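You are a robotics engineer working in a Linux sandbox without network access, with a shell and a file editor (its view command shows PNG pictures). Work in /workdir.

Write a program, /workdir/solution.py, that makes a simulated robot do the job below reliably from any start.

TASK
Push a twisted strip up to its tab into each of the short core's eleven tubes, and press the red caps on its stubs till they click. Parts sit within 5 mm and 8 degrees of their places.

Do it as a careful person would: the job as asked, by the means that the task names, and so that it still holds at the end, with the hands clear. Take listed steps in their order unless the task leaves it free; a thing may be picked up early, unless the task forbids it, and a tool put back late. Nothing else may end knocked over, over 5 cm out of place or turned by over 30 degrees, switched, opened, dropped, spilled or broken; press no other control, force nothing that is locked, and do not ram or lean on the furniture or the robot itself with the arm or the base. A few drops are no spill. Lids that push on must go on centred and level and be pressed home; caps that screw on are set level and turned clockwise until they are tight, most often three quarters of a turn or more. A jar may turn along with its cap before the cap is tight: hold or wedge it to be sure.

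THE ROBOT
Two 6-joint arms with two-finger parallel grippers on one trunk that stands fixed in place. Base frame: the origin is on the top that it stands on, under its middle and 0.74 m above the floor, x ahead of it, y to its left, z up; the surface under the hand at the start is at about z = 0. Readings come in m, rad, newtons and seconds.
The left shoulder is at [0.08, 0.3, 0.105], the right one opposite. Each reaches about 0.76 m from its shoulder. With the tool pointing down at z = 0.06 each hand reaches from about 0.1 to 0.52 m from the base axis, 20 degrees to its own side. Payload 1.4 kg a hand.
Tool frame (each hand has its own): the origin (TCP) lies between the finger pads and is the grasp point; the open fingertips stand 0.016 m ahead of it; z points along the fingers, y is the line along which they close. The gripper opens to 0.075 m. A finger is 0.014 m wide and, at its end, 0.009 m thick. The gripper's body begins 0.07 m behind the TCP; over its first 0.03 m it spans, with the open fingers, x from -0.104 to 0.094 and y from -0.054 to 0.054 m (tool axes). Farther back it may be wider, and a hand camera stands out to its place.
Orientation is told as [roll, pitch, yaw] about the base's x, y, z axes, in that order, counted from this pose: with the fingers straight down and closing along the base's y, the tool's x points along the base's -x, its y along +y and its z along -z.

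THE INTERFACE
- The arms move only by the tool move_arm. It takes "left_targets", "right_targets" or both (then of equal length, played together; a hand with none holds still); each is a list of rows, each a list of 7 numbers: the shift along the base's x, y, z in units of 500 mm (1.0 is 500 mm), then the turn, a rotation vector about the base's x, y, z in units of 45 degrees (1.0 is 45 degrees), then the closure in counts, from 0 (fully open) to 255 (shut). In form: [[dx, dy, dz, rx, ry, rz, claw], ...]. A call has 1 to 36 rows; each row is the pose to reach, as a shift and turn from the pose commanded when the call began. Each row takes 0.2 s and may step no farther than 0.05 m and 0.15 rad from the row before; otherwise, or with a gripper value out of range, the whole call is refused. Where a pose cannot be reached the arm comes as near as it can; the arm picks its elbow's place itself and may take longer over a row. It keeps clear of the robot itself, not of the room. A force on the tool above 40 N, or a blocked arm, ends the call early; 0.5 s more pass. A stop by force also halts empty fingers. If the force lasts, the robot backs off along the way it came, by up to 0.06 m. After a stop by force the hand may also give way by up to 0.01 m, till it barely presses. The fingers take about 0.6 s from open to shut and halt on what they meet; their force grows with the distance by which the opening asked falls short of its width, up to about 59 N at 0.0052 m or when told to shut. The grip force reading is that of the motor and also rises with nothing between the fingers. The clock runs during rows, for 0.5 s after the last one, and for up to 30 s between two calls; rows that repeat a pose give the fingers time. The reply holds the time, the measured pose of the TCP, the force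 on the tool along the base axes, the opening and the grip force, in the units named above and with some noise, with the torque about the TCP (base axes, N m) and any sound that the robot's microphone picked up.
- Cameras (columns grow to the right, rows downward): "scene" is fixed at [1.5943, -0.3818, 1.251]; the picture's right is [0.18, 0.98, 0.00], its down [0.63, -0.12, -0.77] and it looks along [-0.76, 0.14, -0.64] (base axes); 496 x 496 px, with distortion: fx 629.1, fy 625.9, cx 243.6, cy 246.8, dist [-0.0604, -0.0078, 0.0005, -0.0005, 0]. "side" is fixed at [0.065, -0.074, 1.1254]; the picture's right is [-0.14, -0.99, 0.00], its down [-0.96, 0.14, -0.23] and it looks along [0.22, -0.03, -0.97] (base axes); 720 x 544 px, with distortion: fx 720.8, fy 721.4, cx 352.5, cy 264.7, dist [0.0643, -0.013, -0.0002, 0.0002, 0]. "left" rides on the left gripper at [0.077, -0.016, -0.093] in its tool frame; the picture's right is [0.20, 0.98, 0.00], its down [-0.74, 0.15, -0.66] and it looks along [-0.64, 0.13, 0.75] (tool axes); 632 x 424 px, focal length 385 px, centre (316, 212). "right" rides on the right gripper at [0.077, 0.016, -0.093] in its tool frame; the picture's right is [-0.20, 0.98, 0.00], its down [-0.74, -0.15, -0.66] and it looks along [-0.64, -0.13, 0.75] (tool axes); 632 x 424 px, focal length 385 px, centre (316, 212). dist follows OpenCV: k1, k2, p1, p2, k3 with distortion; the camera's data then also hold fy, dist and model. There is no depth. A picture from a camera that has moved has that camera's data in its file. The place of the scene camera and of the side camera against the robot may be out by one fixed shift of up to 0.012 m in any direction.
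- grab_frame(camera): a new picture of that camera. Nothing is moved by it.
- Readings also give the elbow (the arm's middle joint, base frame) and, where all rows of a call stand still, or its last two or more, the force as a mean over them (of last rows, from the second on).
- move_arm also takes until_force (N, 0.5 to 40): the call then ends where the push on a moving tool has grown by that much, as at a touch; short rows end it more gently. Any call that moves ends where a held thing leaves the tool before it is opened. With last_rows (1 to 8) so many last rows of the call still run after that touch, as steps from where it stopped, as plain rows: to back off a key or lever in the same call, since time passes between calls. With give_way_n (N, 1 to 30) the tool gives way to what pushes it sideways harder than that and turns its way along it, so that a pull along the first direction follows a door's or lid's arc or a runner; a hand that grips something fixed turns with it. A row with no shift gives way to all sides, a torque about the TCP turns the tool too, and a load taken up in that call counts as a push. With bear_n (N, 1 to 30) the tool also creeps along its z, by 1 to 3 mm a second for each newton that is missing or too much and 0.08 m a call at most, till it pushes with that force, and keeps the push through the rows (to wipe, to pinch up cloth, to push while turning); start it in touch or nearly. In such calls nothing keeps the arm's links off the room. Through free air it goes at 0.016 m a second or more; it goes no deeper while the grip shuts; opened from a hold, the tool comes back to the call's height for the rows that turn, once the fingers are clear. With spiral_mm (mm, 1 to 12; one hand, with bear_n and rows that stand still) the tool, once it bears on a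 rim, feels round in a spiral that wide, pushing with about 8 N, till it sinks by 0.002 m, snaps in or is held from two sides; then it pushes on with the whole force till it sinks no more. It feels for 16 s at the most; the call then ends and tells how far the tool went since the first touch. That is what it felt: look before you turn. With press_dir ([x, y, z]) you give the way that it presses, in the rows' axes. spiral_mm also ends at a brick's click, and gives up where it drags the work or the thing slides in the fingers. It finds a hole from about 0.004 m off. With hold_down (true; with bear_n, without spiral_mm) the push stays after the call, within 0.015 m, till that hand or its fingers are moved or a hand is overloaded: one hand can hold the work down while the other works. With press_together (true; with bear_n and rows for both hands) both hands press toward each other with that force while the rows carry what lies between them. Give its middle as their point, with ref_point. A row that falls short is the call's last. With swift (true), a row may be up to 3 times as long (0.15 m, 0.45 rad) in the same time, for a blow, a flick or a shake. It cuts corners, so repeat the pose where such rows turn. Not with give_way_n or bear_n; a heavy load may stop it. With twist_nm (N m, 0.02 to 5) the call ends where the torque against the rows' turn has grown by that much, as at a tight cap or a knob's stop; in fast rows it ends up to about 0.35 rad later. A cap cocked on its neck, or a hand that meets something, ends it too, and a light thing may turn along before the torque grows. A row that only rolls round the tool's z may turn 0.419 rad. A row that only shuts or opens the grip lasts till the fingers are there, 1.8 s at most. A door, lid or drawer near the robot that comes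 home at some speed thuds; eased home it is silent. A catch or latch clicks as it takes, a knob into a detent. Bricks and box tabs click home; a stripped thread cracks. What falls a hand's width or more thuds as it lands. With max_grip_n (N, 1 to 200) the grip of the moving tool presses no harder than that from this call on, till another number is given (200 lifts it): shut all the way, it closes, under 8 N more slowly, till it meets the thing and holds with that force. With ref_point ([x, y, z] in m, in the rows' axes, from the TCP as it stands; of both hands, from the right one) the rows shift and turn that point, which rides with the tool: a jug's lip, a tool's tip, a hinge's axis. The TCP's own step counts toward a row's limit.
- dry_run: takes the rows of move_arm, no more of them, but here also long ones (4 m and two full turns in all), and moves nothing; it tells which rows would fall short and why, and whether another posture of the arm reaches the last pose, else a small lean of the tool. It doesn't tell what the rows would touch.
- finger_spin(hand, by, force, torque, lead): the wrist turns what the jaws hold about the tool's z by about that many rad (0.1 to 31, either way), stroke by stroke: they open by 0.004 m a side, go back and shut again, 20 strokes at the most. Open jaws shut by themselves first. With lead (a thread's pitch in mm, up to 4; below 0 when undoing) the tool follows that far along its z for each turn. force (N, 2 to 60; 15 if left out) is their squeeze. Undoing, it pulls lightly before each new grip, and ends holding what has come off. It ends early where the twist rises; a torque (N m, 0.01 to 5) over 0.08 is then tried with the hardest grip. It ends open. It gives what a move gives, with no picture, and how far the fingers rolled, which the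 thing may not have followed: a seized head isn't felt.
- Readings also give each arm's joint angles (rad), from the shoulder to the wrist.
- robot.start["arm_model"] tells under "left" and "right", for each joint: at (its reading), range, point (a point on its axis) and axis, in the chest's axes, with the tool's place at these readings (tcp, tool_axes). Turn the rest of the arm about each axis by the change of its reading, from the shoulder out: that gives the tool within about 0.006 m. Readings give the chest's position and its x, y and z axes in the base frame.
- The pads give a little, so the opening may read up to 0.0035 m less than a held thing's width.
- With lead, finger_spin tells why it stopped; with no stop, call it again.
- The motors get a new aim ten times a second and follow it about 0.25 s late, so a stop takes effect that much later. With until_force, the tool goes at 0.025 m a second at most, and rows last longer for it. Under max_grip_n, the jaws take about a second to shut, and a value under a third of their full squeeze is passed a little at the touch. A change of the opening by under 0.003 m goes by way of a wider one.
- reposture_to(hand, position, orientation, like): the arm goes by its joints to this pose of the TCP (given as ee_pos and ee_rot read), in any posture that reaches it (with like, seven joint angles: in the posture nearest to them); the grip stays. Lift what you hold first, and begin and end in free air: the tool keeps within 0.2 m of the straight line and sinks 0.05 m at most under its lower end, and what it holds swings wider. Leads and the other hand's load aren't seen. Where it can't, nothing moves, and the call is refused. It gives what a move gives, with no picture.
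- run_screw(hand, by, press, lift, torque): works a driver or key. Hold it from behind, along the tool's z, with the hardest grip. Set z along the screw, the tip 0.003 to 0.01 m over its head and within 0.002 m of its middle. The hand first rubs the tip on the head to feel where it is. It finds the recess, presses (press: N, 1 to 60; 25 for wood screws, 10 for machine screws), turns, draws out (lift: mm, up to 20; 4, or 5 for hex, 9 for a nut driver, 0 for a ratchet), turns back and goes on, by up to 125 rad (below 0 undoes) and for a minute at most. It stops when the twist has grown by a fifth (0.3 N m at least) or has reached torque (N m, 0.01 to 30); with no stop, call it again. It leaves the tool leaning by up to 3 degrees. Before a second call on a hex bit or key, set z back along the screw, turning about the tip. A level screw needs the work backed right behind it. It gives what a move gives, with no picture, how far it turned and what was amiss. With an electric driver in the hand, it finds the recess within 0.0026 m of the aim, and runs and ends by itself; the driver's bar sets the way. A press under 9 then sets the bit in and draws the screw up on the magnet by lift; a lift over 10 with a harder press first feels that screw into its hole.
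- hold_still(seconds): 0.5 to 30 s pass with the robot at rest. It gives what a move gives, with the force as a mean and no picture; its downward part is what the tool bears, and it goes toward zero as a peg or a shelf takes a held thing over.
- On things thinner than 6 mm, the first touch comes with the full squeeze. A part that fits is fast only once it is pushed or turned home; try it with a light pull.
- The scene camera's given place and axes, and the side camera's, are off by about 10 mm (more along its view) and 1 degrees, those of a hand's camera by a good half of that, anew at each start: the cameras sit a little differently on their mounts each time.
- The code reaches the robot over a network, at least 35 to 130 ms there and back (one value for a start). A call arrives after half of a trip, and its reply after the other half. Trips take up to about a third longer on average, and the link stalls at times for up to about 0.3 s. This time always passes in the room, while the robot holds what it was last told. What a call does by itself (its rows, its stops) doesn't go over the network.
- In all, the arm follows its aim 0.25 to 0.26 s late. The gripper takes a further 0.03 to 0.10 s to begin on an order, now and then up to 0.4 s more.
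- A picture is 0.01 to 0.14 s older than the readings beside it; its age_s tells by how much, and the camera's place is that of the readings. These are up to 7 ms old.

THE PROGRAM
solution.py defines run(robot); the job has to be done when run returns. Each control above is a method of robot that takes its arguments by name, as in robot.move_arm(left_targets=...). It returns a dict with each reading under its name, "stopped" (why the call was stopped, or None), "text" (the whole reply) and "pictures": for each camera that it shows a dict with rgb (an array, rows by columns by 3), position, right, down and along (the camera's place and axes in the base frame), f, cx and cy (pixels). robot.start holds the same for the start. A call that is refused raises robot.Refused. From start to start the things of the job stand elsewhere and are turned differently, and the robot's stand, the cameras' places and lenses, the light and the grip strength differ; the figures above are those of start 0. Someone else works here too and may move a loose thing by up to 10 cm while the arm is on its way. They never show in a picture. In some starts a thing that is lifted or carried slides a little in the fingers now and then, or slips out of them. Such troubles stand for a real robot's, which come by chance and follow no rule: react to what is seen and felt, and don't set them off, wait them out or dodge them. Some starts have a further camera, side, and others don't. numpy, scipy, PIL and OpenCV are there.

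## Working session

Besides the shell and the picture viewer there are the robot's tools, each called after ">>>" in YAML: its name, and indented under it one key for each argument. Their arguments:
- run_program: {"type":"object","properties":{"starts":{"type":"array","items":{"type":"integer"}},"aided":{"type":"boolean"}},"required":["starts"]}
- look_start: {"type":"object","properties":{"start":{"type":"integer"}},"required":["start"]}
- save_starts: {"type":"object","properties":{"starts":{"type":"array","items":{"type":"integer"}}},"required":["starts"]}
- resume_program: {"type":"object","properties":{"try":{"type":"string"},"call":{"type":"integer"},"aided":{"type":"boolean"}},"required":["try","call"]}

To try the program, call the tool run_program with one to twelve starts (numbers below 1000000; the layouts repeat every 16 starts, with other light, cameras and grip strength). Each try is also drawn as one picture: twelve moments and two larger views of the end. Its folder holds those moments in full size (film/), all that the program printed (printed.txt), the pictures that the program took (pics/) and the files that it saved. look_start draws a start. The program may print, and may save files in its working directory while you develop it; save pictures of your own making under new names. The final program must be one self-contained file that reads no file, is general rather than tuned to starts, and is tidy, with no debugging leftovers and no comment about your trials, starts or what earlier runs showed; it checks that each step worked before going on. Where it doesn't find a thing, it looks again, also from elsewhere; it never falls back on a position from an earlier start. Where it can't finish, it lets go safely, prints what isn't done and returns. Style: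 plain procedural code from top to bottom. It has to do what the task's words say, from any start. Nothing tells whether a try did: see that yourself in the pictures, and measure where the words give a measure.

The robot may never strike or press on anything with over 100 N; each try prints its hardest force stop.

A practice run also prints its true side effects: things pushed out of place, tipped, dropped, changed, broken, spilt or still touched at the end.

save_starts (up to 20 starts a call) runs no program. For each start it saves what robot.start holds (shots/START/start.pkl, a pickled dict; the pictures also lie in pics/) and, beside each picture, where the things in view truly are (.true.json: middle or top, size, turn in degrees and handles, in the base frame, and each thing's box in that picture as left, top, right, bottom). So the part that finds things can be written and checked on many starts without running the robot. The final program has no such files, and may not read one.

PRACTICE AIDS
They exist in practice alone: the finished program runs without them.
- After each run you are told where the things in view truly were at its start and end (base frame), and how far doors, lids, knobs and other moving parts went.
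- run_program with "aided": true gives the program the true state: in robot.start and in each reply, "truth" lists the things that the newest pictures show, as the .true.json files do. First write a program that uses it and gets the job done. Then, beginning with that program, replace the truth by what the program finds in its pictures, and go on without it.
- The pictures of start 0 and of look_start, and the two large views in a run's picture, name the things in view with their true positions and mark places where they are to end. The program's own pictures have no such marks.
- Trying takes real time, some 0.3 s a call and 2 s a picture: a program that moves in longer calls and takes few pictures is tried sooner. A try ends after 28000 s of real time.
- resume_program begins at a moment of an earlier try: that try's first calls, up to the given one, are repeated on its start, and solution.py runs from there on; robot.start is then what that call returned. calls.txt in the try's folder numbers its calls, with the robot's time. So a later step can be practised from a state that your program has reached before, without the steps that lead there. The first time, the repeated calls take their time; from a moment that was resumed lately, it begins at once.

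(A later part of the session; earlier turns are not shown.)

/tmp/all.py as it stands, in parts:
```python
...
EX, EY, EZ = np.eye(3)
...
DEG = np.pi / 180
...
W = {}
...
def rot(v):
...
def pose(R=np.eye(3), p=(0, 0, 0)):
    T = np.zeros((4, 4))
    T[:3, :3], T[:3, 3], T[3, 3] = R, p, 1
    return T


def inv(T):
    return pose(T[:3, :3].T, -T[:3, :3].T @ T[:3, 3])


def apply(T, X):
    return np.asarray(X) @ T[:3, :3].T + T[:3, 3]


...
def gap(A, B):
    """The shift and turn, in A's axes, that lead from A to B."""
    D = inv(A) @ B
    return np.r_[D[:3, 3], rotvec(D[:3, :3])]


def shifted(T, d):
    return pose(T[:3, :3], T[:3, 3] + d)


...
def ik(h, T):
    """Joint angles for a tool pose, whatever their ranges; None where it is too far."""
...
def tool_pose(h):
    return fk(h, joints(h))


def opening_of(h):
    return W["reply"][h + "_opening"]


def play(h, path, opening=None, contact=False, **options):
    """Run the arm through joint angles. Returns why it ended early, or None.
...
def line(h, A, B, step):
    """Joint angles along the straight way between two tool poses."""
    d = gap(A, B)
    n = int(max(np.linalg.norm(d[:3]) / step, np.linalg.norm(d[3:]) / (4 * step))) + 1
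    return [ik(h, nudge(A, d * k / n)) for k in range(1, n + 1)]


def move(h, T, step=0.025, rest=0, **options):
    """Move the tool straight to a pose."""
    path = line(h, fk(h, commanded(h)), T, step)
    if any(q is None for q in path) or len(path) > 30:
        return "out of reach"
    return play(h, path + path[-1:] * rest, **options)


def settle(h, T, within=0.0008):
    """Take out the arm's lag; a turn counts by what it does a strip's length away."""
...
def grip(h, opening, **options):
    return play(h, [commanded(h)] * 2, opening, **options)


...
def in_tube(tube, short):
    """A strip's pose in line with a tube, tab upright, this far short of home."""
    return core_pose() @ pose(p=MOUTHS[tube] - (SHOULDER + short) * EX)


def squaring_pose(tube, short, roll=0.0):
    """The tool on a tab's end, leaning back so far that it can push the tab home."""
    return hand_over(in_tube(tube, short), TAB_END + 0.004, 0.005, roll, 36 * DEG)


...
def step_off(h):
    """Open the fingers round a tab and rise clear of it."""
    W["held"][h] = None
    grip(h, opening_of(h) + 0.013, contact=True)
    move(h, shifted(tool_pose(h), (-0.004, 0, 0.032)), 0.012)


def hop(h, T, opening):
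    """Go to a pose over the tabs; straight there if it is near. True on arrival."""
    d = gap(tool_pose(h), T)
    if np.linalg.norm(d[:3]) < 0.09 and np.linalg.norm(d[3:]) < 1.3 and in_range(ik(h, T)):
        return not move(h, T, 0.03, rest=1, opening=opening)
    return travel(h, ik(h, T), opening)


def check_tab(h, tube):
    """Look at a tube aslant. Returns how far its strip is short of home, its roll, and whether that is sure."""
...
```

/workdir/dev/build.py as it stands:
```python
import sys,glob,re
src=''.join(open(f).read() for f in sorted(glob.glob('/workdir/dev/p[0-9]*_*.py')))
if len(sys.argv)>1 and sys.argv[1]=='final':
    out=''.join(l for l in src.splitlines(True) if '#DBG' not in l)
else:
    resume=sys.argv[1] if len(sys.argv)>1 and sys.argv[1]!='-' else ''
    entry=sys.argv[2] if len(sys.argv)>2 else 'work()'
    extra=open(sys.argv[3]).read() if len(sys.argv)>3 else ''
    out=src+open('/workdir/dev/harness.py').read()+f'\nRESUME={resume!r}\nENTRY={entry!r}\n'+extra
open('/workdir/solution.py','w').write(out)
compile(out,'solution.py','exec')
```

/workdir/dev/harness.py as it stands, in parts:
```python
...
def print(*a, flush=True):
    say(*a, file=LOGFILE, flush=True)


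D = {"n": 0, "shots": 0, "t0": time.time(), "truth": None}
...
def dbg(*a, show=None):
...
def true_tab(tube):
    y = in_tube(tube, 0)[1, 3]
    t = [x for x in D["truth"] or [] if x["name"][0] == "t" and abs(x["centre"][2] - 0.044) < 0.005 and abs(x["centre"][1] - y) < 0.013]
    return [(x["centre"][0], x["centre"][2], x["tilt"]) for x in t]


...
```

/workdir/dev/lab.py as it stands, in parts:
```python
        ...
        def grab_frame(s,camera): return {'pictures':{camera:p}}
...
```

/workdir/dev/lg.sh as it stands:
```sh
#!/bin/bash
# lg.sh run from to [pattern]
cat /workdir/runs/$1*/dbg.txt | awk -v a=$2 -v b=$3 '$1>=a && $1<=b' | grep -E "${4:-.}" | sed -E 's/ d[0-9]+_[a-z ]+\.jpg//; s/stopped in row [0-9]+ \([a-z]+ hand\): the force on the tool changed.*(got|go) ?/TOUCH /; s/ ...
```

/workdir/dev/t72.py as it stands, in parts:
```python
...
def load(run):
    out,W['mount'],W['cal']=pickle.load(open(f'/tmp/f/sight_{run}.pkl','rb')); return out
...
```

```bash
cd /workdir/dev; W=170 ./lg.sh 022_start25 700 790 | grep -v " go$" | cut -c1-170 | head -70; cat harness.py | head -120
```

```text
700 tab True 0.9015 [-0.2,1.0,-1.5,-0.1,-0.0,-0.1] [(0.408, 0.043, 0)]
700 sim 1251.7 real 1367 cpu 270
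702 tab True 0.9375 [-1.7,1.2,-1.4,-0.2,-0.0,-0.0] [(0.407, 0.043, 180)]
702 sim 1253.6 real 1370 cpu 271
704 tab True 0.917 [-1.5,0.2,-1.5,-2.5,-0.0,-0.0] [(0.407, 0.043, 2)]
704 sim 1255.6 real 1373 cpu 272
706 tab True 0.9668 [-1.3,0.7,-1.5,-0.4,-0.0,0.0] [(0.407, 0.043, 180)]
706 sim 1257.6 real 1376 cpu 273
708 tab True 0.8447 [-0.2,0.8,-1.5,-0.7,-0.0,0.0] [(0.408, 0.043, 180)]
708 sim 1259.5 real 1379 cpu 274
708 chose cap 0 left [0.19,0.105,0.01] False 
710 close True 1.01 [0.191,0.106,0.01] -3.266e-05 -0.1023
710 plan -0.000364 (10, -30, 0.046) False 
715 down -0.9742 [0.016,-0.343,0.0] [0.1, 0.0, 2.2] 
716 at grasp [-0.114,-0.239,0.908,-0.032,-0.052,0.215] 
717 shut 0.0228 51.5 True [0.428,-0.451,0.721,0.083,-0.056,0.214] 
725 cap grip 2 3.048 (array([4.5, 3. ]), np.float32(1.3381912)) 0.7091 0.7222 [-0.3,-0.2,2.1,-0.1,0.1,-0.0] [([0.174, 0.019, 0.01], 0), ([0.414, 0.28, 0.114], 0)]
725 cap side 0.2741
729 over [0.1,0.4,2.6] 
730 sunk [0.3,-0.7,-9.6] [0.2, -0.4, 0.5] 
731   >> heard: snap
731 press True [-0.0,-1.0,-1.8] [1.1, 0.7, 13.6] 
736 cap seen 1 [0.107,-0.05,-0.153,0.015,0.03,-0.0] [([0.174, 0.019, 0.01], 0), ([0.415, 0.28, 0.081], 0)]
736 sim 1295.0 real 1416 cpu 276
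736 chose cap 1 left [0.166,0.02,0.01] False 
739 close True 1.01 [0.172,0.019,0.01] -5.709e-05 -0.06827
739 plan -0.000162 (20, -45, 0.046) False 
743 down -0.006198 [-1.3,0.4,0.0] [-0.2, 1.2, 8.5] 
744 at grasp [0.696,0.281,-0.573,-0.222,0.16,0.027] 
745 shut 0 39.5 False [-0.5,-1.2,0.1,0.1,-0.1,-0.1] 
747 sim 1312.7 real 1429 cpu 278
747 chose cap 1 left [0.172,0.019,0.01] False 
749 close False 0 [0.172,0.019,0.01] -5.709e-05 -0.06827
751 scan False 0 [0.172,0.019,0.01] -5.709e-05 -0.06827
751 sim 1316.6 real 1435 cpu 280
775 sim 1386.0 real 1516 cpu 312


# ================================================================ dev harness
import pickle, time, os, traceback
np.set_printoptions(precision=3, suppress=True, linewidth=200)
SC = np.r_[[1000] * 3, [57.3] * 3]
LOGFILE = open("dbg.txt", "w")
say = print


def print(*a, flush=True):
    say(*a, file=LOGFILE, flush=True)


D = {"n": 0, "shots": 0, "t0": time.time(), "truth": None}


def fmt(a):
    if isinstance(a, np.ndarray):
        return str(a.round(3 if abs(a).max() < 1 else 1).tolist()).replace(" ", "")
    if isinstance(a, (float, np.floating)):
        return f"{a:.4g}"
    return str(a)[:160]


def dbg(*a, show=None):
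    tag = ""
    D[str(a[0])] = D.get(str(a[0]), 0) + 1
    if show is not None and show[0] is not None:
        view, Ts = show
        im = cv2.resize(np.clip(view["rgb"][:, :, ::-1], 0, 255).astype(np.uint8), None, fx=2, fy=2, interpolation=cv2.INTER_CUBIC)
        for T in Ts:
            T, measure = T if isinstance(T, tuple) else (T, measure_strip)
            X, n, miss, w = measure(view, T, 1.5)
            for u, m, k in zip((project(view, X, T) + 0.5) * 2 - 0.5, miss, w):
                cv2.circle(im, tuple(np.round(u * 8).astype(int).tolist()), 9, (0, 0, 255) if k < 0.3 or abs(m) > 1 else (0, 255, 255), -1, cv2.LINE_AA, 3)
        tag = f"d{D['n']:04d}_{a[0]}.jpg"
        cv2.imwrite(tag, im, [cv2.IMWRITE_JPEG_QUALITY, 88])
    print(D["n"], *[fmt(x) for x in a], tag, flush=True)


def state():
    return {k: v for k, v in W.items() if k != "robot"}


LIMIT = {"give up": 4, "chose": 32}


def checkpoint(final=False):
    if not final and any(D.get(k, 0) > v for k, v in LIMIT.items()):
        raise SystemExit
    pickle.dump(state(), open(f"state{D['n']:04d}.pkl", "wb"))
    print(D["n"], "checkpoint; sim", W["reply"]["time_s"], "real", round(time.time() - D["t0"]), "cpu", round(time.process_time()), flush=True)


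def dbg_map():
    for s in W["strips"]:
        dbg("  strip", s["T"][:3, 3], heading(s["T"]) / DEG, roll_of(s["T"]) / DEG, round(s["support"]), s["whole"])
    for s in W["caps"]:
        dbg("  cap", s["T"][:3, 3], s["whole"])


def dbg_parts():
    return [s["T"] for s in W["strips"]] + [(c["T"], measure_cap) for c in W["caps"]]


def true_tab(tube):
    y = in_tube(tube, 0)[1, 3]
    t = [x for x in D["truth"] or [] if x["name"][0] == "t" and abs(x["centre"][2] - 0.044) < 0.005 and abs(x["centre"][1] - y) < 0.013]
    return [(x["centre"][0], x["centre"][2], x["tilt"]) for x in t]


def true_caps():
    return [(x["centre"], x["tilt"]) for x in D["truth"] or [] if x["name"][0] == "r"]


class Spy:
    def __init__(self, robot):
        self.r, self.start, self.Refused = robot, robot.start, robot.Refused

    def __getattr__(self, name):
        def f(**k):
            D["n"] += 1
            out = getattr(self.r, name)(**k)
            if name == "grab_frame":
                p = dict(out["pictures"][k["camera"]])
                D["truth"] = out.get("truth")
                p["rgb"] = cv2.imencode(".png", p["rgb"])[1]
                keep = {a: b for a, b in state().items() if a not in ("random",)}
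                keep["reply"] = {a: b for a, b in keep["reply"].items() if a != "pictures"}
                pickle.dump(dict(c=k["camera"], p=p, W=keep, truth=out.get("truth")), open(f"pic{D['n']:04d}.pkl", "wb"))
            else:
                extra = [l for l in out["text"].split("\n") if not l.startswith(("left", "right", "chest", "time_s", "truth", "stops so far")) or "reach" in l]
                if extra:
                    print(D["n"], "  >>", " | ".join(extra)[:260], flush=True)
            return out
        return f


main = run


def run(robot):
    try:
        if RESUME:
            saved = pickle.load(open(RESUME.split("@")[0], "rb"))
            W.update(saved.get("W", saved), robot=Spy(robot), reply=robot.start)
            W.setdefault("random", np.random.default_rng(1))
            W.setdefault("clicked", [False, False])
            D["n"] = int(RESUME.split("@")[1] if "@" in RESUME else RESUME[-8:-4])
            exec(ENTRY)
        else:
            main(Spy(robot))
    except SystemExit:
        print("exit")
    except Exception:
        print(traceback.format_exc()[-900:])
        say("CRASH")
    checkpoint(True)
```

```bash
cd /workdir/dev; cat p5_move.py
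```

```text
# ---------------------------------------------------------------- clearance

LINK_BALLS = 13


@functools.lru_cache(256)
def hand_balls(h, opening):
    """Balls (x, y, z, radius with margin) in the tool frame that fill the fingers and the hand."""
    balls = []
    for t in (0, 0.08, 0.17, 0.28, 0.4, 0.55, 0.75, 1):
        back, thick, z = -0.006 - 0.091 * t, 0.003 + 0.026 * t, FINGER_TIP - (FINGER_TIP + 0.058) * t
        for x in np.linspace(back, 0.008, 3 + int(5 * t)):
            balls += [(x, side * (opening / 2 + y), z, 0.008 * t) for side in (1, -1) for y in (0, thick)]
    balls += [(x, y, -0.083, 0.022) for x in np.linspace(-0.088, 0, 5) for y in np.linspace(-0.04, 0.04, 4)]
    balls += [(-0.044, 0, -0.12, 0.04), (0.01, 0, -0.12, 0.028), (0.05, 0, -0.12, 0.028),
              (0.09, -0.018 * SIDE[h], -0.115, 0.034)]
    return np.array(balls)


def arm_balls(h, q, opening):
    """The same in the room, with what the hand holds and, last, the links from the upper arm on."""
    T, (shoulder, elbow, wrist, centre) = arm_chain(h, q)
    hand = hand_balls(h, opening)
    held = W["held"][h]
    if held is not None:
        hand = np.vstack([hand, np.c_[apply(held["grip"], held["shape"]), np.zeros(len(held["shape"]))]])
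    outward = -rot(EZ * q[0]) @ rot(EY * q[1:4].sum()) @ EX
    links = [(*p, 0.045) for p in np.r_[np.linspace(shoulder, elbow, 6)[2:], np.linspace(elbow, wrist, 6)]]
    links += [(*centre, 0.06), (*(centre + 0.055 * outward), 0.05), (*(wrist + 0.03 * outward), 0.06)]
    return np.vstack([np.c_[apply(T, hand[:, :3]), hand[:, 3]], links])


def fixed_distance(X):
    """From the core, the racks, the leaflet, the wall and the robot's column."""
    Y = apply(inv(core_pose()), X) + EZ * TUBE_Z
    d = np.maximum(FIXTURES[..., 0].T[..., None] - Y.T[:, None], Y.T[:, None] - FIXTURES[..., 1].T[..., None])
    fixtures = np.sqrt(np.sum(np.maximum(d, 0) ** 2, 0)) + np.minimum(d.max(0), 0)
    leaflet = np.maximum.reduce([(0.165 - Y[:, 0]) * 0.82 + Y[:, 2] * 0.57, abs(Y[:, 1]) - 0.25, Y[:, 2] - 0.28])
    column = np.hypot(X[:, 0], X[:, 1]) - 0.07
    feet = np.maximum(np.hypot(X[:, 0] - 0.05, abs(X[:, 1]) - 0.3) - 0.071, X[:, 2] - 0.135)
    return np.minimum.reduce([fixtures.min(0), leaflet, WALL - Y[:, 1], column, feet])


def obstacles(h, ignore=()):
    """What arm h must keep clear of beside the fixtures: loose parts, fitted ones, the other arm."""
    points = [np.array([[9.0, 9.0, 9.0]])]
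    for parts, shape in ((W["strips"], STRIP_SHAPE), (W["caps"], CAP_SHAPE), (W["fitted"], STRIP_SHAPE)):
        points += [apply(part["T"], shape) for part in parts if not any(part is p for p in ignore)]
    return cKDTree(np.vstack(points)), big(arm_balls(OTHER[h], joints(OTHER[h]), opening_of(OTHER[h])))


def big(balls):
    """The large balls and a fourth of the small ones."""
    return balls[(balls[:, 3] > 0.004) | (np.arange(len(balls)) % 4 == 0)]


def clearances(h, q, opening, around):
    """The arm's least distances from the table, fixtures and itself, from parts and from the other arm."""
    balls, (parts, other) = arm_balls(h, q, opening), around
    X, r = balls[:, :3], balls[:, 3]
    arms = cdist(X, other[:, :3]) - r[:, None] - other[:, 3]
    fixed = np.minimum(fixed_distance(X), X[:, 2])
    fixed[:-LINK_BALLS] = np.minimum(fixed[:-LINK_BALLS], cdist(X[:-LINK_BALLS], X[-LINK_BALLS:][:4]).min(1) - 0.044)
    return np.array([np.min(fixed - r), np.min(parts.query(X)[0] - r), arms.min()])


def camera_room(h, q):
    """How much nearer the hand's camera may come to its own shoulder and upper arm."""
    T, (shoulder, elbow, *_) = arm_chain(h, q)
    d = np.linalg.norm(np.linspace(shoulder, elbow, 27) - apply(T, (0.068, -0.02 * SIDE[h], -0.106)), axis=1)
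    return min(d[0] - 0.077, d.min() - 0.064)


def in_range(q, margin=0.03):
    return q is not None and np.all(q > Q_LOW + margin) and np.all(q < Q_HIGH - margin) and q[2] > 0.55


# ---------------------------------------------------------------- moving

def call(control, **arguments):
    W["reply"] = getattr(W["robot"], control)(**arguments)
    return W["reply"]


def joints(h):
    return ik(h, read_pose(h)) + offsets(h)


def tool_pose(h):
    return fk(h, joints(h))


def opening_of(h):
    return W["reply"][h + "_opening"]


def play(h, path, opening=None, contact=False, **options):
    """Run the arm through joint angles. Returns why it ended early, or None.

    Rows count from the measured pose, so that repeating a goal corrects the arm's lag;
    after a move in contact they count from the pose that was commanded.
    """
    start = read_pose(h) if W["aim"][h] is None else W["aim"][h]
    aims, rows = [fk(h, q - offsets(h)) for q in path], []
    for A, width in zip(aims, np.broadcast_to(opening, len(aims))):
        if width is not None:
            W["claw"][h] = float(np.clip(255 * (1 - width / FULL_OPENING), 0, 255))
        rows.append([*(2 * (A - start)[:3, 3]), *(rotvec(A[:3, :3] @ start[:3, :3].T) / (45 * DEG)), W["claw"][h]])
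    try:
        reply = call("move_arm", **{h + "_targets": rows}, **options)
    except W["robot"].Refused as refusal:
        dbg("REFUSED", refusal)  #DBG
        return str(refusal)
    trouble = reply["stopped"] or ("out of reach" if "out of reach" in reply["text"] else None)
    W["aim"][h] = aims[-1] if contact and not trouble else None
    return trouble


def commanded(h):
    return joints(h) if W["aim"][h] is None else ik(h, W["aim"][h]) + offsets(h)


def line(h, A, B, step):
    """Joint angles along the straight way between two tool poses."""
    d = gap(A, B)
    n = int(max(np.linalg.norm(d[:3]) / step, np.linalg.norm(d[3:]) / (4 * step))) + 1
    return [ik(h, nudge(A, d * k / n)) for k in range(1, n + 1)]


def move(h, T, step=0.025, rest=0, **options):
    """Move the tool straight to a pose."""
    path = line(h, fk(h, commanded(h)), T, step)
    if any(q is None for q in path) or len(path) > 30:
        return "out of reach"
    return play(h, path + path[-1:] * rest, **options)


def settle(h, T, within=0.0008):
    """Take out the arm's lag; a turn counts by what it does a strip's length away."""
    for _ in range(3):
        d = gap(tool_pose(h), T)
        if max(np.linalg.norm(d[:3]), 0.1 * np.linalg.norm(d[3:])) < within:
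            break
        move(h, T)


def set_down(h, T, up, press):
    """Come down to a pose along `up`. If something is met just short of it, stay there without pressing."""
    above = shifted(T, 0.015 * up)
    if move(h, above, 0.015):
        return False
    settle(h, above, 0.0012)
    move(h, shifted(T, -press * up), 0.004, contact=True, until_force=28)
    miss = (tool_pose(h) - T)[:3, 3]
    high, aside = miss @ up, miss - (miss @ up) * up
    dbg("down", high * 1000, aside * 1000, W["reply"][h + "_wrist_force"])  #DBG
    if high > 0.008 or np.linalg.norm(aside) > 0.006:
        return False
    return not move(h, shifted(T, (high + 0.0005) * up - aside), contact=True)


def grip(h, opening, **options):
    return play(h, [commanded(h)] * 2, opening, **options)


def sweep(h, a, b):
    """Joint angles from a to b, in steps that fit a row."""
    n = int(max(abs(b - a).max() / 0.11, 1))
    while True:
        path = np.linspace(a, b, n + 1)
        poses = [fk(h, q) for q in path]
        steps = np.array([gap(A, B) for A, B in zip(poses, poses[1:])])
        if np.linalg.norm(steps[:, :3], axis=1).max() < 0.042 and np.linalg.norm(steps[:, 3:], axis=1).max() < 0.135:
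            return list(path[1:])
        n += 1 + n // 6


def route(h, goal):
    """A free way to the goal, by one more posture if need be; None if none is found."""
    around, start = obstacles(h), commanded(h)
    ends = np.minimum(*(clearances(h, q, opening_of(h), around) for q in (start, goal)))
    margins = np.minimum(ends - 0.002, (0.02, 0.02, 0.025))
    vias = [(start + goal) / 2, rest_joints(h)]
    vias += list((start + goal) / 2 + (0, -0.2, -0.1, 0, 0, 0)
                 + W["random"].normal(size=(150, 6)) * (0.3, 0.25, 0.3, 0.3, 0.3, 0.3))
    for via in sorted(vias, key=lambda q: np.linalg.norm(q - start) + np.linalg.norm(q - goal)):
        if in_range(via) and np.all(clearances(h, via, opening_of(h), around) > margins):
            path = sweep(h, start, via) + sweep(h, via, goal)
            if all(np.all(clearances(h, q, opening_of(h), around) > margins) for q in path):
                return path
    return None


def rest_joints(h):
    return np.array([0.0, -0.45, 1.55, 1.4, 0.0, 0.0])


def travel(h, goal, opening=None, make_way=True):
    """Go to a posture through free air; the other arm makes way if it must. True on arrival."""
    if not in_range(goal, 0):
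        return False
    if make_way and clearances(h, goal, FULL_OPENING, obstacles(h))[2] < 0.02:
        park(OTHER[h])
    path = route(h, goal)
    if path is None and make_way and park(OTHER[h]):
        path = route(h, goal)
    if path is None:
        return False
    path.append(goal)
    return not any(play(h, path[k:k + 36], opening) for k in range(0, len(path), 36))


def make_room(h, way):
    """Park the other arm if it is near any of these tool poses."""
    around = obstacles(h)
    if any(q is not None and clearances(h, q, FULL_OPENING, around)[2] < 0.015 for q in (ik(h, T) for T in way)):
        park(OTHER[h])


def park(h):
    return abs(joints(h) - rest_joints(h)).max() > 0.05 and travel(h, rest_joints(h), make_way=False)


# ---------------------------------------------------------------- looking

def look(h):
    """Take a picture with this hand's camera; what either arm hides is masked."""
    picture = W["robot"].grab_frame(camera=h)["pictures"][h]
    view = make_view(h, picture, opening_of(h))
    hidden = np.zeros(view["grey"].shape, np.uint8)
    for part in hand_parts(opening_of(OTHER[h])):
        cover(view, hidden, apply(tool_pose(OTHER[h]), part))
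    for *p, r in arm_balls(OTHER[h], joints(OTHER[h]), 0):
        depth = apply(inv(view["T"]), p)[2]
        if r > 0.025 and depth > r:
            centre = np.round(project(view, p)).astype(int).tolist()
            cv2.circle(hidden, centre, int(0.9 * r * view["f"] / depth), 1, -1)
    view["free"] *= 1 - cv2.dilate(hidden, np.ones((5, 5)))
    return view


def blank_view(h):
    """A view in the tool's frame with the fingers' mask, to judge what a pose would show."""
    view = {"T": mount(h), "f": 385.0, "centre": np.array([316.0, 212.0])}
    hidden = np.ones((424, 632), np.uint8)
    hidden[1:-1, 1:-1] = 0
    for part in hand_parts(FULL_OPENING):
        cover(view, hidden, part)
    view["free"] = 1 - cv2.dilate(hidden, np.ones((31, 31))).astype(np.float32)
    return view


def shown(view, T, X, blockers):
    """Which points the camera would see with the tool at T, past some balls."""
    Y = apply(inv(T), X)
    seen = (sample(view["free"], project(view, Y)) > 0.99) & (apply(inv(view["T"]), Y)[:, 2] > 0.05)
    eye = apply(T, view["T"][:3, 3])
    rays, centres = X - eye, blockers[:, :3] - eye
    t = np.clip(rays @ centres.T / np.sum(rays ** 2, 1)[:, None], 0, 1)
    return seen & np.all(np.linalg.norm(t[..., None] * rays[:, None] - centres, axis=2) > blockers[:, 3] + 0.003, 1)


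def viewpoints(h, X, weights, eyes, penalties=0.0, way=None):
    """Free postures that show points X from one of the given eyes, the best first.

    The other arm is reckoned with only if its way is given, as tool poses; else it can make room.
    """
    view, (parts, other), rng, now = blank_view(h), obstacles(h), W["random"], joints(h)
    middle = np.average(X, 0, weights)
    options = []
    for eye, penalty in zip(eyes, np.broadcast_to(penalties, len(eyes))):
        ahead = unit(middle - eye)
        right = unit(np.cross(ahead, (0.01, 0.002, 1)))
        aimed = np.c_[right, np.cross(ahead, right), ahead]
        for turn in np.arange(12) * 30 * DEG + rng.uniform(0, 30 * DEG):
            off_centre = rot((rng.uniform(-0.4, 0), rng.uniform(-0.2, 0.2), 0))
            T = pose(aimed @ rot(EZ * turn) @ off_centre, eye) @ inv(view["T"])
            q = ik(h, T) if T[2, 3] > 0.04 else None
            if in_range(q, 0.06):
                share = np.average(shown(view, T, X, other if way else other[:0]), 0, weights)
                options.append((penalty - share + 0.015 * np.linalg.norm(q - now), q))
    other = np.vstack([other] + [big(arm_balls(OTHER[h], ik(OTHER[h], T), 0.02)) for T in way or ()])
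    for _, q in sorted(options, key=lambda o: o[0]):
        if np.all(clearances(h, q, FULL_OPENING, (parts, other)) > (0.02, 0.02, 0.025 if way else -9)):
            yield q


def eyes_round(point, distances, bearings, elevations, count=60):
    """Random places round a point, within ranges of distance, bearing and elevation (degrees)."""
    d, b, e = (W["random"].uniform(*sorted(span), count) for span in (distances, bearings, elevations))
    return point + d[:, None] * np.c_[np.cos(e * DEG) * np.cos(b * DEG), np.cos(e * DEG) * np.sin(b * DEG),
                                      np.sin(e * DEG)]


def go_to_see(h, X, eyes, weights=None, penalties=0.0, way=None):
    """Bring an empty hand to the best viewpoint that it can get to. True on arrival."""
    options = itertools.islice(viewpoints(h, X, weights, eyes, penalties, way), 4)
    return any(travel(h, q, FULL_OPENING, make_way=not way) for q in options)
```

```bash
cd /workdir/dev; cat > x30.py <<'EOF'

def tr(h,tube,tag):
    W["robot"].grab_frame(camera=h)
    dbg(tag, true_tab(tube), opening_of(h), W["reply"][h + "_wrist_force"], apply(inv(in_tube(tube,0)), tool_pose(h)[:3,3])*1000-apply(inv(in_tube(tube,0)), squaring_pose(tube,0)[:3,3])*1000, gap(squaring_pose(tube,0),tool_pose(h))[3:]/DEG)

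def exp():
    h,tube="right",0
    for variant in range(2):
        short,roll,sure=check_tab(h,tube)
        tool=squaring_pose(tube,max(short,0)); above=shifted(tool,0.03*EZ)
        hop(h,above,0.022); settle(h,above,0.001); play(h,line(h,above,tool,0.006)); settle(h,tool)
        tr(h,tube,"before")
        grip(h,0); tr(h,tube,"shut")
        home=squaring_pose(tube,-0.003)
        play(h,[ik(h,shifted(tool,0.002*EZ))],contact=True); tr(h,tube,"lift")
        play(h,line(h,shifted(tool,0.002*EZ),shifted(home,0.002*EZ),0.004),contact=True); tr(h,tube,"push")
        for z in (0.004,0.006,0.008,0.004,0.002,0):
            play(h,[ik(h,shifted(home,z*EZ))],contact=True); tr(h,tube,f"z{z}")
        step_off(h); tr(h,tube,"off")
    check_tab(h,tube)
EOF
python build.py /workdir/runs/022_start22/pic0105.pkl@105 'exp()' x30.py; ls -d /workdir/runs/022_start22
```

```text
/workdir/runs/022_start22
```

>>> resume_program:
  try: "022_start22"
  call: 105
  aided: true

```text
start 22: the program ran to its end; ended at 270 s after 62 calls; force stops 0; side effects: none; picture: runs/024_start22/film.png
truly, at the start (base frame, m): tabbed strip middle [0.37, 0.295, 0.013], turned -104.0 degrees; tabbed strip middle [0.359, 0.194, 0.03], turned 0.0 degrees; tabbed strip middle [0.303, 0.316, 0.009], turned 117.0 degrees; tabbed strip middle [0.359, 0.128, 0.03], turned 0.0 degrees; tabbed strip middle [0.231, 0.015, 0.009], turned -46.0 degrees; tabbed strip middle [0.323, 0.024, 0.015], turned 85.0 degrees; tabbed strip middle [0.289, -0.105, 0.009], turned 178.0 degrees; tabbed strip middle [0.359, -0.407, 0.03], turned 0.0 degrees; tabbed strip middle [0.293, -0.598, 0.009], turned -146.0 degrees; tabbed strip middle [0.359, -0.473, 0.03], turned 0.0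 degrees; tabbed strip middle [0.275, -0.283, 0.01], turned -129.0 degrees; red dust cap middle [0.198, -0.155, 0.01], turned -161.0 degrees; red dust cap middle [0.228, -0.416, 0.01], turned -140.0 degrees; leaflet middle [0.627, -0.171, 0.133], turned -92.0 degrees
truly, at the end (base frame, m): tabbed strip middle [0.37, 0.295, 0.013], turned -104.0 degrees; tabbed strip middle [0.359, 0.194, 0.03], turned 0.0 degrees; tabbed strip middle [0.303, 0.316, 0.009], turned 117.0 degrees; tabbed strip middle [0.359, 0.128, 0.03], turned 0.0 degrees; tabbed strip middle [0.231, 0.015, 0.009], turned -46.0 degrees; tabbed strip middle [0.405, -0.015, 0.043], turned 0.0 degrees; tabbed strip middle [0.289, -0.105, 0.009], turned 178.0 degrees; tabbed strip middle [0.359, -0.407, 0.03], turned 0.0 degrees; tabbed strip middle [0.293, -0.598, 0.009], turned -146.0 degrees; tabbed strip middle [0.359, -0.473, 0.03], turned 0.0 degrees; tabbed strip middle [0.275, -0.283, 0.01], turned -129.0 degrees; red dust cap middle [0.198, -0.155, 0.01], turned -161.0 degrees; red dust cap middle [0.228, -0.416, 0.01], turned -140.0 degrees; leaflet middle [0.627, -0.171, 0.133], turned -92.0 degrees
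```

```bash
cd /workdir/dev; W=170 ./lg.sh 024_start22 0 900 | cut -c1-150; grep found /workdir/runs/022_start22/dbg.txt
```

```text
107 tab True 0.9002 [-4.8,-0.5,-1.4,0.6,-0.0,-0.0] [(0.404, 0.043, 0)]
114 before [(0.404, 0.043, 0)] 0.0215 [0.3, 0.2, -0.9] [-4.2,0.3,0.0] [-0.201,-0.257,-0.098] 
116 shut [(0.404, 0.043, 0)] 0.0008 [0.0, -0.3, 0.3] [-4.4,0.5,0.2] [-0.314,0.082,0.028] 
118 lift [(0.404, 0.044, 0)] 0.0008 [-0.3, 0.4, 0.1] [-5.0,0.3,1.6] [-0.284,0.095,-0.148] 
120 push [(0.406, 0.043, 1)] 0.0008 [-3.7, -1.3, 1.8] [-2.0,-0.9,1.2] [-0.0,1.0,-0.4] 
122 z0.004 [(0.406, 0.043, 1)] 0.0008 [-2.7, -1.4, -0.5] [-2.0,-0.7,1.9] [-0.0,1.0,-0.4] 
124 z0.006 [(0.406, 0.045, 1)] 0.0008 [-1.7, -0.8, -1.5] [-2.0,-0.9,3.4] [0.0,1.2,-0.5] 
126 z0.008 [(0.406, 0.045, 1)] 0.0008 [-0.6, -0.7, -5.8] [-2.1,-0.8,4.3] [0.1,1.3,-0.4] 
128 z0.004 [(0.406, 0.044, 1)] 0.0008 [-0.7, 0.6, 1.3] [-2.2,-0.9,2.9] [-0.0,1.3,-0.4] 
130 z0.002 [(0.406, 0.043, 1)] 0.0008 [-2.3, 0.8, 2.6] [-2.1,-1.0,1.8] [-0.0,1.2,-0.4] 
132 z0 [(0.406, 0.043, 1)] 0.0008 [-3.6, 0.5, 3.8] [-1.9,-1.1,0.4] [0.105,0.752,-0.496] 
135 off [(0.406, 0.043, 0)] 0.0136 [-0.1, 0.1, -1.4] [-6.7,-0.2,30.4] [0.433,0.731,-0.603] 
137 tab True 0.8485 [-3.1,0.0,-1.4,0.3,-0.0,0.0] [(0.406, 0.043, 0)]
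144 before [(0.406, 0.043, 0)] 0.022 [-0.3, -1.0, -0.5] [-3.4,0.4,-0.3] [-0.01,0.003,0.012] 
146 shut [(0.406, 0.043, 0)] 0.0008 [0.0, -0.1, 0.2] [-3.5,0.6,-0.3] [-0.126,-0.001,0.009] 
148 lift [(0.406, 0.044, 0)] 0.0008 [-0.9, -0.9, -0.4] [-2.5,0.4,1.2] [-0.021,0.067,0.023] 
150 push [(0.406, 0.043, 1)] 0.0008 [-6.7, -1.3, 3.9] [-1.6,-0.3,1.2] [0.123,0.992,-0.262] 
152 z0.004 [(0.405, 0.043, 1)] 0.0008 [-5.1, -0.2, 1.0] [-1.9,-0.6,1.8] [-0.0,1.3,-0.2] 
154 z0.006 [(0.405, 0.044, 1)] 0.0008 [-2.5, -0.4, -1.0] [-2.0,-0.5,3.0] [-0.0,1.3,-0.2] 
156 z0.008 [(0.405, 0.044, 1)] 0.0008 [-2.5, 0.3, -2.1] [-2.0,-0.7,3.8] [-0.0,1.5,-0.3] 
158 z0.004 [(0.405, 0.044, 1)] 0.0008 [-4.0, 0.4, 3.3] [-2.1,-1.0,3.1] [0.2,1.5,-0.3] 
160 z0.002 [(0.405, 0.043, 1)] 0.0008 [-4.0, -2.1, 2.9] [-2.1,-0.9,1.6] [0.1,1.3,-0.4] 
162 z0 [(0.406, 0.043, 1)] 0.0008 [-5.6, -1.4, 5.9] [-2.0,-1.3,0.6] [0.3,1.1,-0.5] 
165 off [(0.405, 0.043, 0)] 0.0138 [1.3, 2.1, 0.4] [-4.9,-0.8,31.0] [0.5,1.2,-0.5] 
167 tab True 0.8614 [-3.3,0.1,-1.4,0.4,-0.0,-0.0] [(0.405, 0.043, 0)]
167 sim 269.7 real 154 cpu 5
25 found [0.334,-0.155,-0.007] [0.2,0.7,0.5,5.5,1.0,4.4] 
39 found [0.343,-0.151,0.012] [-0.1,0.6,-0.2,4.1,-2.0,-1.6] 
```

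```bash
cd /workdir/dev; cat > x30.py <<'EOF'

def tr(h,tube,tag):
    W["robot"].grab_frame(camera=h)
    dbg(tag, true_tab(tube), opening_of(h), W["reply"][h + "_wrist_force"], apply(inv(in_tube(tube,0)), tool_pose(h)[:3,3])*1000-apply(inv(in_tube(tube,0)), squaring_pose(tube,0)[:3,3])*1000, gap(squaring_pose(tube,0),tool_pose(h))[3:]/DEG)

def exp():
    h,tube="right",0
    for variant in range(1):
        short,roll,sure=check_tab(h,tube)
        tool=squaring_pose(tube,max(short,0)); above=shifted(tool,0.03*EZ)
        hop(h,above,0.022); settle(h,above,0.001); play(h,line(h,above,tool,0.006)); settle(h,tool)
        grip(h,0); tr(h,tube,"shut")
        home=squaring_pose(tube,-0.009)
        play(h,[ik(h,shifted(tool,0.002*EZ))],contact=True); tr(h,tube,"lift")
        play(h,line(h,shifted(tool,0.002*EZ),shifted(home,0.002*EZ),0.004),contact=True); tr(h,tube,"push")
        for y,z in ((0,0.004),(0,0.006),(0,0.008),(0.003,0.005),(-0.003,0.005),(0,0.002),(0,0)):
            play(h,[ik(h,shifted(home,(0,y,z)))],contact=True); tr(h,tube,f"y{y}z{z}")
        move(h, tool_pose(h), contact=True); tr(h,tube,"ease")
        step_off(h); tr(h,tube,"off")
    check_tab(h,tube)
EOF
python build.py /workdir/runs/022_start22/pic0105.pkl@105 'exp()' x30.py
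```

```text
(no output)
```

>>> resume_program:
  try: "022_start22"
  call: 105
  aided: true

```text
start 22: the program ran to its end; ended at 248 s after 33 calls; force stops 0; side effects: none; picture: runs/025_start22/film.png
truly, at the start (base frame, m): tabbed strip middle [0.37, 0.295, 0.013], turned -104.0 degrees; tabbed strip middle [0.359, 0.194, 0.03], turned 0.0 degrees; tabbed strip middle [0.303, 0.316, 0.009], turned 117.0 degrees; tabbed strip middle [0.359, 0.128, 0.03], turned 0.0 degrees; tabbed strip middle [0.231, 0.015, 0.009], turned -46.0 degrees; tabbed strip middle [0.323, 0.024, 0.015], turned 85.0 degrees; tabbed strip middle [0.289, -0.105, 0.009], turned 178.0 degrees; tabbed strip middle [0.359, -0.407, 0.03], turned 0.0 degrees; tabbed strip middle [0.293, -0.598, 0.009], turned -146.0 degrees; tabbed strip middle [0.359, -0.473, 0.03], turned 0.0 degrees; tabbed strip middle [0.275, -0.283, 0.01], turned -129.0 degrees; red dust cap middle [0.198, -0.155, 0.01], turned -161.0 degrees; red dust cap middle [0.228, -0.416, 0.01], turned -140.0 degrees; leaflet middle [0.627, -0.171, 0.133], turned -92.0 degrees
truly, at the end (base frame, m): tabbed strip middle [0.37, 0.295, 0.013], turned -104.0 degrees; tabbed strip middle [0.359, 0.194, 0.03], turned 0.0 degrees; tabbed strip middle [0.303, 0.316, 0.009], turned 117.0 degrees; tabbed strip middle [0.359, 0.128, 0.03], turned 0.0 degrees; tabbed strip middle [0.231, 0.015, 0.009], turned -46.0 degrees; tabbed strip middle [0.406, -0.015, 0.043], turned 0.0 degrees; tabbed strip middle [0.289, -0.105, 0.009], turned 178.0 degrees; tabbed strip middle [0.359, -0.407, 0.03], turned 0.0 degrees; tabbed strip middle [0.293, -0.598, 0.009], turned -146.0 degrees; tabbed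 strip middle [0.359, -0.473, 0.03], turned 0.0 degrees; tabbed strip middle [0.275, -0.283, 0.01], turned -129.0 degrees; red dust cap middle [0.228, -0.416, 0.01], turned -140.0 degrees; leaflet middle [0.627, -0.171, 0.133], turned -92.0 degrees
```

```bash
cd /workdir/dev; W=170 ./lg.sh 025_start22 0 900 | cut -c1-150
```

```text
107 tab True 0.8999 [-4.8,-0.5,-1.4,0.6,-0.0,-0.1] [(0.404, 0.043, 0)]
113 shut [(0.404, 0.043, 0)] 0.0004 [0.2, 0.3, 1.4] [-5.5,-1.0,-1.1] [0.062,0.046,-0.138] 
115 lift [(0.405, 0.045, 0)] 0.0004 [-0.3, -1.0, -0.5] [-4.1,0.7,1.8] [0.02,-0.019,-0.057] 
117 push [(0.406, 0.043, 1)] 0.0004 [-10.8, -0.6, 3.3] [-1.2,-0.6,1.3] [-0.0,2.1,-0.4] 
119 y0z0.004 [(0.406, 0.043, 2)] 0.0004 [-8.8, -1.4, 2.2] [-1.4,-0.5,2.3] [-0.2,2.4,-0.4] 
121 y0z0.006 [(0.406, 0.044, 2)] 0.0004 [-8.2, -0.5, 0.5] [-1.5,-0.5,2.7] [-0.3,2.7,-0.3] 
123 y0z0.008 [(0.406, 0.044, 2)] 0.0004 [-5.4, 0.2, -4.5] [-1.6,-0.6,3.6] [-0.2,2.9,-0.3] 
125 y0.003z0.005 [(0.406, 0.044, 2)] 0.0004 [-7.9, -2.4, 3.4] [-1.6,-0.7,2.7] [0.3,2.8,-0.6] 
127 y-0.003z0.005 [(0.406, 0.044, 2)] 0.0004 [-7.0, 2.8, 3.5] [-1.6,-1.3,2.9] [-0.5,2.8,-0.3] 
129 y0z0.002 [(0.406, 0.043, 2)] 0.0004 [-9.0, -2.1, 6.4] [-1.7,-1.3,1.5] [-0.2,2.6,-0.5] 
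131 y0z0 [(0.406, 0.043, 1)] 0.0004 [-9.6, -0.1, 9.4] [-1.7,-1.4,1.0] [-0.1,2.5,-0.6] 
133 ease [(0.406, 0.043, 2)] 0.0004 [-0.9, -2.0, -0.9] [-2.8,-0.3,2.1] [0.0,2.7,-0.5] 
136 off [(0.406, 0.043, 0)] 0.0136 [1.2, 0.6, -0.8] [-7.2,1.4,33.2] [-0.0,2.9,-0.7] 
138 tab True 0.8941 [-3.1,0.1,-1.4,0.6,-0.0,-0.0] [(0.406, 0.043, 0)]
138 sim 248.2 real 25 cpu 4
```

```bash
cd /workdir/dev; cat > x30.py <<'EOF'

def tr(h,tube,tag):
    W["robot"].grab_frame(camera=h)
    y = in_tube(tube, 0)[1, 3]
    t = [x for x in D["truth"] or [] if x["name"][0] == "t" and abs(x["centre"][2] - 0.044) < 0.005 and abs(x["centre"][1] - y) < 0.013]
    dbg(tag, [(x["centre"],x["tilt"],x.get("turn",x.get("yaw"))) for x in t], W["reply"][h + "_wrist_force"], apply(inv(in_tube(tube,0)), tool_pose(h)[:3,3])*1000-apply(inv(in_tube(tube,0)), squaring_pose(tube,0)[:3,3])*1000, gap(squaring_pose(tube,0),tool_pose(h))[3:]/DEG)

def exp():
    h,tube="right",0
    for variant in range(1):
        short,roll,sure=check_tab(h,tube)
        tool=squaring_pose(tube,max(short,0)); above=shifted(tool,0.03*EZ)
        hop(h,above,0.022); settle(h,above,0.001); play(h,line(h,above,tool,0.006)); settle(h,tool)
        grip(h,0); tr(h,tube,"shut")
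        home=squaring_pose(tube,-0.005)
        play(h,[ik(h,shifted(tool,0.002*EZ))],contact=True); tr(h,tube,"lift")
        play(h,line(h,shifted(tool,0.002*EZ),shifted(home,0.002*EZ),0.004),contact=True); tr(h,tube,"push")
        for z,r,p,y in ((2,0,-2,0),(2,0,-4,0),(4,0,-4,0),(2,0,-6,0),(2,10,-2,0),(2,-10,-2,0),(2,20,-2,0),(2,-20,-2,0),(2,0,-2,3),(2,0,-2,-3),(0,0,0,0)):
            T=shifted(home,z*EZ/1000); T=pose(rot(np.array([r,p,y])*DEG)@T[:3,:3],T[:3,3])
            move(h,T,contact=True); tr(h,tube,f"z{z} r{r} p{p} y{y}")
        step_off(h); tr(h,tube,"off")
    check_tab(h,tube)
EOF
python build.py /workdir/runs/022_start22/pic0105.pkl@105 'exp()' x30.py
```

```text
(no output)
```

>>> resume_program:
  try: "022_start22"
  call: 105
  aided: true

```text
start 22: the program ran to its end; ended at 254 s after 39 calls; force stops 0; side effects: none; picture: runs/026_start22/film.png
truly, at the start (base frame, m): tabbed strip middle [0.37, 0.295, 0.013], turned -104.0 degrees; tabbed strip middle [0.359, 0.194, 0.03], turned 0.0 degrees; tabbed strip middle [0.303, 0.316, 0.009], turned 117.0 degrees; tabbed strip middle [0.359, 0.128, 0.03], turned 0.0 degrees; tabbed strip middle [0.231, 0.015, 0.009], turned -46.0 degrees; tabbed strip middle [0.323, 0.024, 0.015], turned 85.0 degrees; tabbed strip middle [0.289, -0.105, 0.009], turned 178.0 degrees; tabbed strip middle [0.359, -0.407, 0.03], turned 0.0 degrees; tabbed strip middle [0.293, -0.598, 0.009], turned -146.0 degrees; tabbed strip middle [0.359, -0.473, 0.03], turned 0.0 degrees; tabbed strip middle [0.275, -0.283, 0.01], turned -129.0 degrees; red dust cap middle [0.198, -0.155, 0.01], turned -161.0 degrees; red dust cap middle [0.228, -0.416, 0.01], turned -140.0 degrees; leaflet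 middle [0.627, -0.171, 0.133], turned -92.0 degrees
truly, at the end (base frame, m): tabbed strip middle [0.37, 0.295, 0.013], turned -104.0 degrees; tabbed strip middle [0.359, 0.194, 0.03], turned 0.0 degrees; tabbed strip middle [0.303, 0.316, 0.009], turned 117.0 degrees; tabbed strip middle [0.359, 0.128, 0.03], turned 0.0 degrees; tabbed strip middle [0.231, 0.015, 0.009], turned -46.0 degrees; tabbed strip middle [0.406, -0.015, 0.043], turned -1.0 degrees; tabbed strip middle [0.289, -0.105, 0.009], turned 178.0 degrees; tabbed strip middle [0.359, -0.407, 0.03], turned 0.0 degrees; tabbed strip middle [0.293, -0.598, 0.009], turned -146.0 degrees; tabbed strip middle [0.359, -0.473, 0.03], turned 0.0 degrees; tabbed strip middle [0.275, -0.283, 0.01], turned -129.0 degrees; red dust cap middle [0.228, -0.416, 0.01], turned -140.0 degrees; leaflet middle [0.627, -0.171, 0.133], turned -92.0 degrees
```

```bash
cd /workdir/dev; W=170 ./lg.sh 026_start22 0 900 | cut -c1-150
```

```text
107 tab True 0.9019 [-4.8,-0.5,-1.4,0.6,-0.0,-0.1] [(0.404, 0.043, 0)]
113 shut [([0.404, -0.016, 0.043], 0, 0.0)] [-1.0, -1.0, -0.3] [-4.0,-1.2,-0.9] [0.256,-0.024,0.172] 
115 lift [([0.405, -0.015, 0.045], 0, 0.0)] [0.5, 0.3, -0.6] [-4.4,0.9,1.7] [0.008,-0.016,-0.147] 
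117 push [([0.406, -0.014, 0.043], 1, 0.0)] [-8.2, -1.5, 4.2] [-1.5,-0.6,1.3] [0.1,1.3,-0.4] 
119 z2 r0 p-2 y0 [([0.406, -0.014, 0.043], 0, 0.0)] [-3.2, 1.6, 2.2] [-1.5,-0.7,-0.1] [-0.107,0.202,-0.33] 
121 z2 r0 p-4 y0 [([0.407, -0.014, 0.044], 2, 0.0)] [-0.8, 1.2, 0.6] [-1.1,-0.7,-1.0] [-0.1,-1.9,-0.4] 
123 z4 r0 p-4 y0 [([0.407, -0.014, 0.044], 2, 0.0)] [-2.4, 0.2, -1.2] [-0.947,-0.695,-0.736] [-0.2,-1.8,-0.3] 
125 z2 r0 p-6 y0 [([0.407, -0.015, 0.044], 2, 0.0)] [-0.3, 1.0, 1.4] [-1.8,-1.2,-1.3] [-0.2,-3.5,-0.6] 
127 z2 r10 p-2 y0 [([0.406, -0.014, 0.043], 10, 0.0)] [-7.0, -0.6, 2.6] [-1.1,-0.6,0.4] [-8.1,-0.6,5.2] 
129 z2 r-10 p-2 y0 [([0.406, -0.016, 0.043], 10, 1.0)] [-5.4, -3.1, 1.1] [-1.5,-3.2,1.1] [7.9,-0.0,-6.7] 
131 z2 r20 p-2 y0 [([0.406, -0.014, 0.043], 20, -1.0)] [-5.5, 1.0, 3.0] [-0.982,-0.737,0.268] [-15.9,-0.7,11.3] 
132   >> right OOR: row 6 (row 6: the arm would meet the other arm; short by 0.001 m and 0.07 rad)
133 z2 r-20 p-2 y0 [([0.406, -0.016, 0.043], 10, 1.0)] [-4.4, -2.0, 0.5] [-1.5,-2.1,0.3] [8.0,-0.1,-6.7] 
135 z2 r0 p-2 y3 [([0.406, -0.014, 0.043], 0, 1.0)] [-8.5, 1.2, 5.5] [-0.6,-1.5,-0.4] [-1.1,-0.8,-2.2] 
137 z2 r0 p-2 y-3 [([0.406, -0.015, 0.043], 0, -1.0)] [-5.7, -2.9, 1.5] [-1.1,0.6,-0.0] [1.2,-0.4,1.5] 
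139 z0 r0 p0 y0 [([0.406, -0.015, 0.043], 1, -1.0)] [-11.5, -1.0, 5.2] [-0.659,-0.949,-0.031] [0.505,0.522,-0.371] 
142 off [([0.406, -0.015, 0.043], 0, -1.0)] [0.5, 0.8, -0.8] [-0.9,4.1,31.3] [-0.614,-0.214,0.616] 
144 tab True 0.7709 [-3.1,0.9,-1.4,0.5,-0.0,-0.1] [(0.406, 0.043, 0)]
144 sim 253.8 real 30 cpu 4
```

```bash
cd /workdir/dev; python - <<'EOF'
import json,glob,pickle,numpy as np
for r in ['022_start22','022_start25','022_start18','022_start23','022_start24','022_start37','019_start16','019_start19','019_start28']:
    st=sorted(glob.glob(f'/workdir/runs/{r}/state*.pkl'))
    W=pickle.load(open(st[-1],'rb'))
    pics=sorted(glob.glob(f'/workdir/runs/{r}/pic*.pkl'))
    rack=set();home=[]
    for p in pics[:12]+pics[-25:]:
        for t in pickle.load(open(p,'rb'))['truth'] or []:
            if t['name'][0]=='t' and abs(t['centre'][2]-0.03)<0.001 and abs(t.get('turn',0))<1: rack.add(t['centre'][0])
            if t['name'][0]=='t' and abs(t['centre'][2]-0.0435)<0.002: home.append(t['centre'][0])
    print(r,W['cal'][24:].round(4),'home cal',round(W['cal'][24]+0.049,4),'rack',rack,'home',dict(zip(*map(lambda a:a.tolist(),np.unique(home,return_counts=True)))))
EOF
```

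```text
022_start22 [ 0.3436 -0.15    0.0126] home cal 0.3926 rack {0.359} home {0.311: 1, 0.398: 1, 0.404: 3, 0.405: 65, 0.406: 125, 0.407: 25, 0.408: 25}
022_start25 [0.3577 0.1472 0.0043] home cal 0.4067 rack {0.359} home {0.407: 75, 0.408: 100, 0.409: 100}
022_start18 [ 0.3615 -0.0541  0.0021] home cal 0.4105 rack {0.407, 0.359} home {0.268: 1, 0.314: 1, 0.398: 1, 0.406: 25, 0.407: 25, 0.408: 100, 0.409: 122}
022_start23 [ 0.359  -0.1507  0.0099] home cal 0.408 rack {0.359} home {0.391: 1, 0.406: 25, 0.407: 25, 0.408: 50, 0.409: 174}
022_start24 [ 0.3107 -0.1065 -0.0035] home cal 0.3597 rack {0.309} home {0.357: 47, 0.358: 53, 0.359: 175}
022_start37 [0.3201 0.0994 0.0102] home cal 0.3691 rack {0.309} home {0.357: 25, 0.358: 30, 0.359: 220}
019_start16 [ 0.3628 -0.1098 -0.0125] home cal 0.4118 rack {0.381, 0.359} home {0.406: 100, 0.407: 125, 0.408: 25, 0.409: 25}
019_start19 [ 0.3662 -0.0524  0.0014] home cal 0.4152 rack {0.359} home {0.407: 72, 0.408: 125, 0.409: 78}
019_start28 [ 0.3666  0.0447 -0.0022] home cal 0.4156 rack {0.359} home {0.405: 25, 0.407: 75, 0.408: 69, 0.409: 106}
```

View /workdir/runs/026_start22/d0144_tab.jpg

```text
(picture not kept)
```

```bash
cd /workdir/dev; python - <<'EOF'
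import pickle,cv2,numpy as np
ims=[]
for n in (113,117,121):
    d=pickle.load(open(f'/workdir/runs/026_start22/pic{n:04d}.pkl','rb'))
    im=cv2.imdecode(d['p']['rgb'],1)[:,:,::-1]
    ims.append(cv2.resize(im[80:300,200:440],None,fx=2.5,fy=2.5,interpolation=cv2.INTER_CUBIC))
cv2.imwrite('/workdir/v/m.png',np.hstack(ims))
EOF
```

```text
(no output)
```

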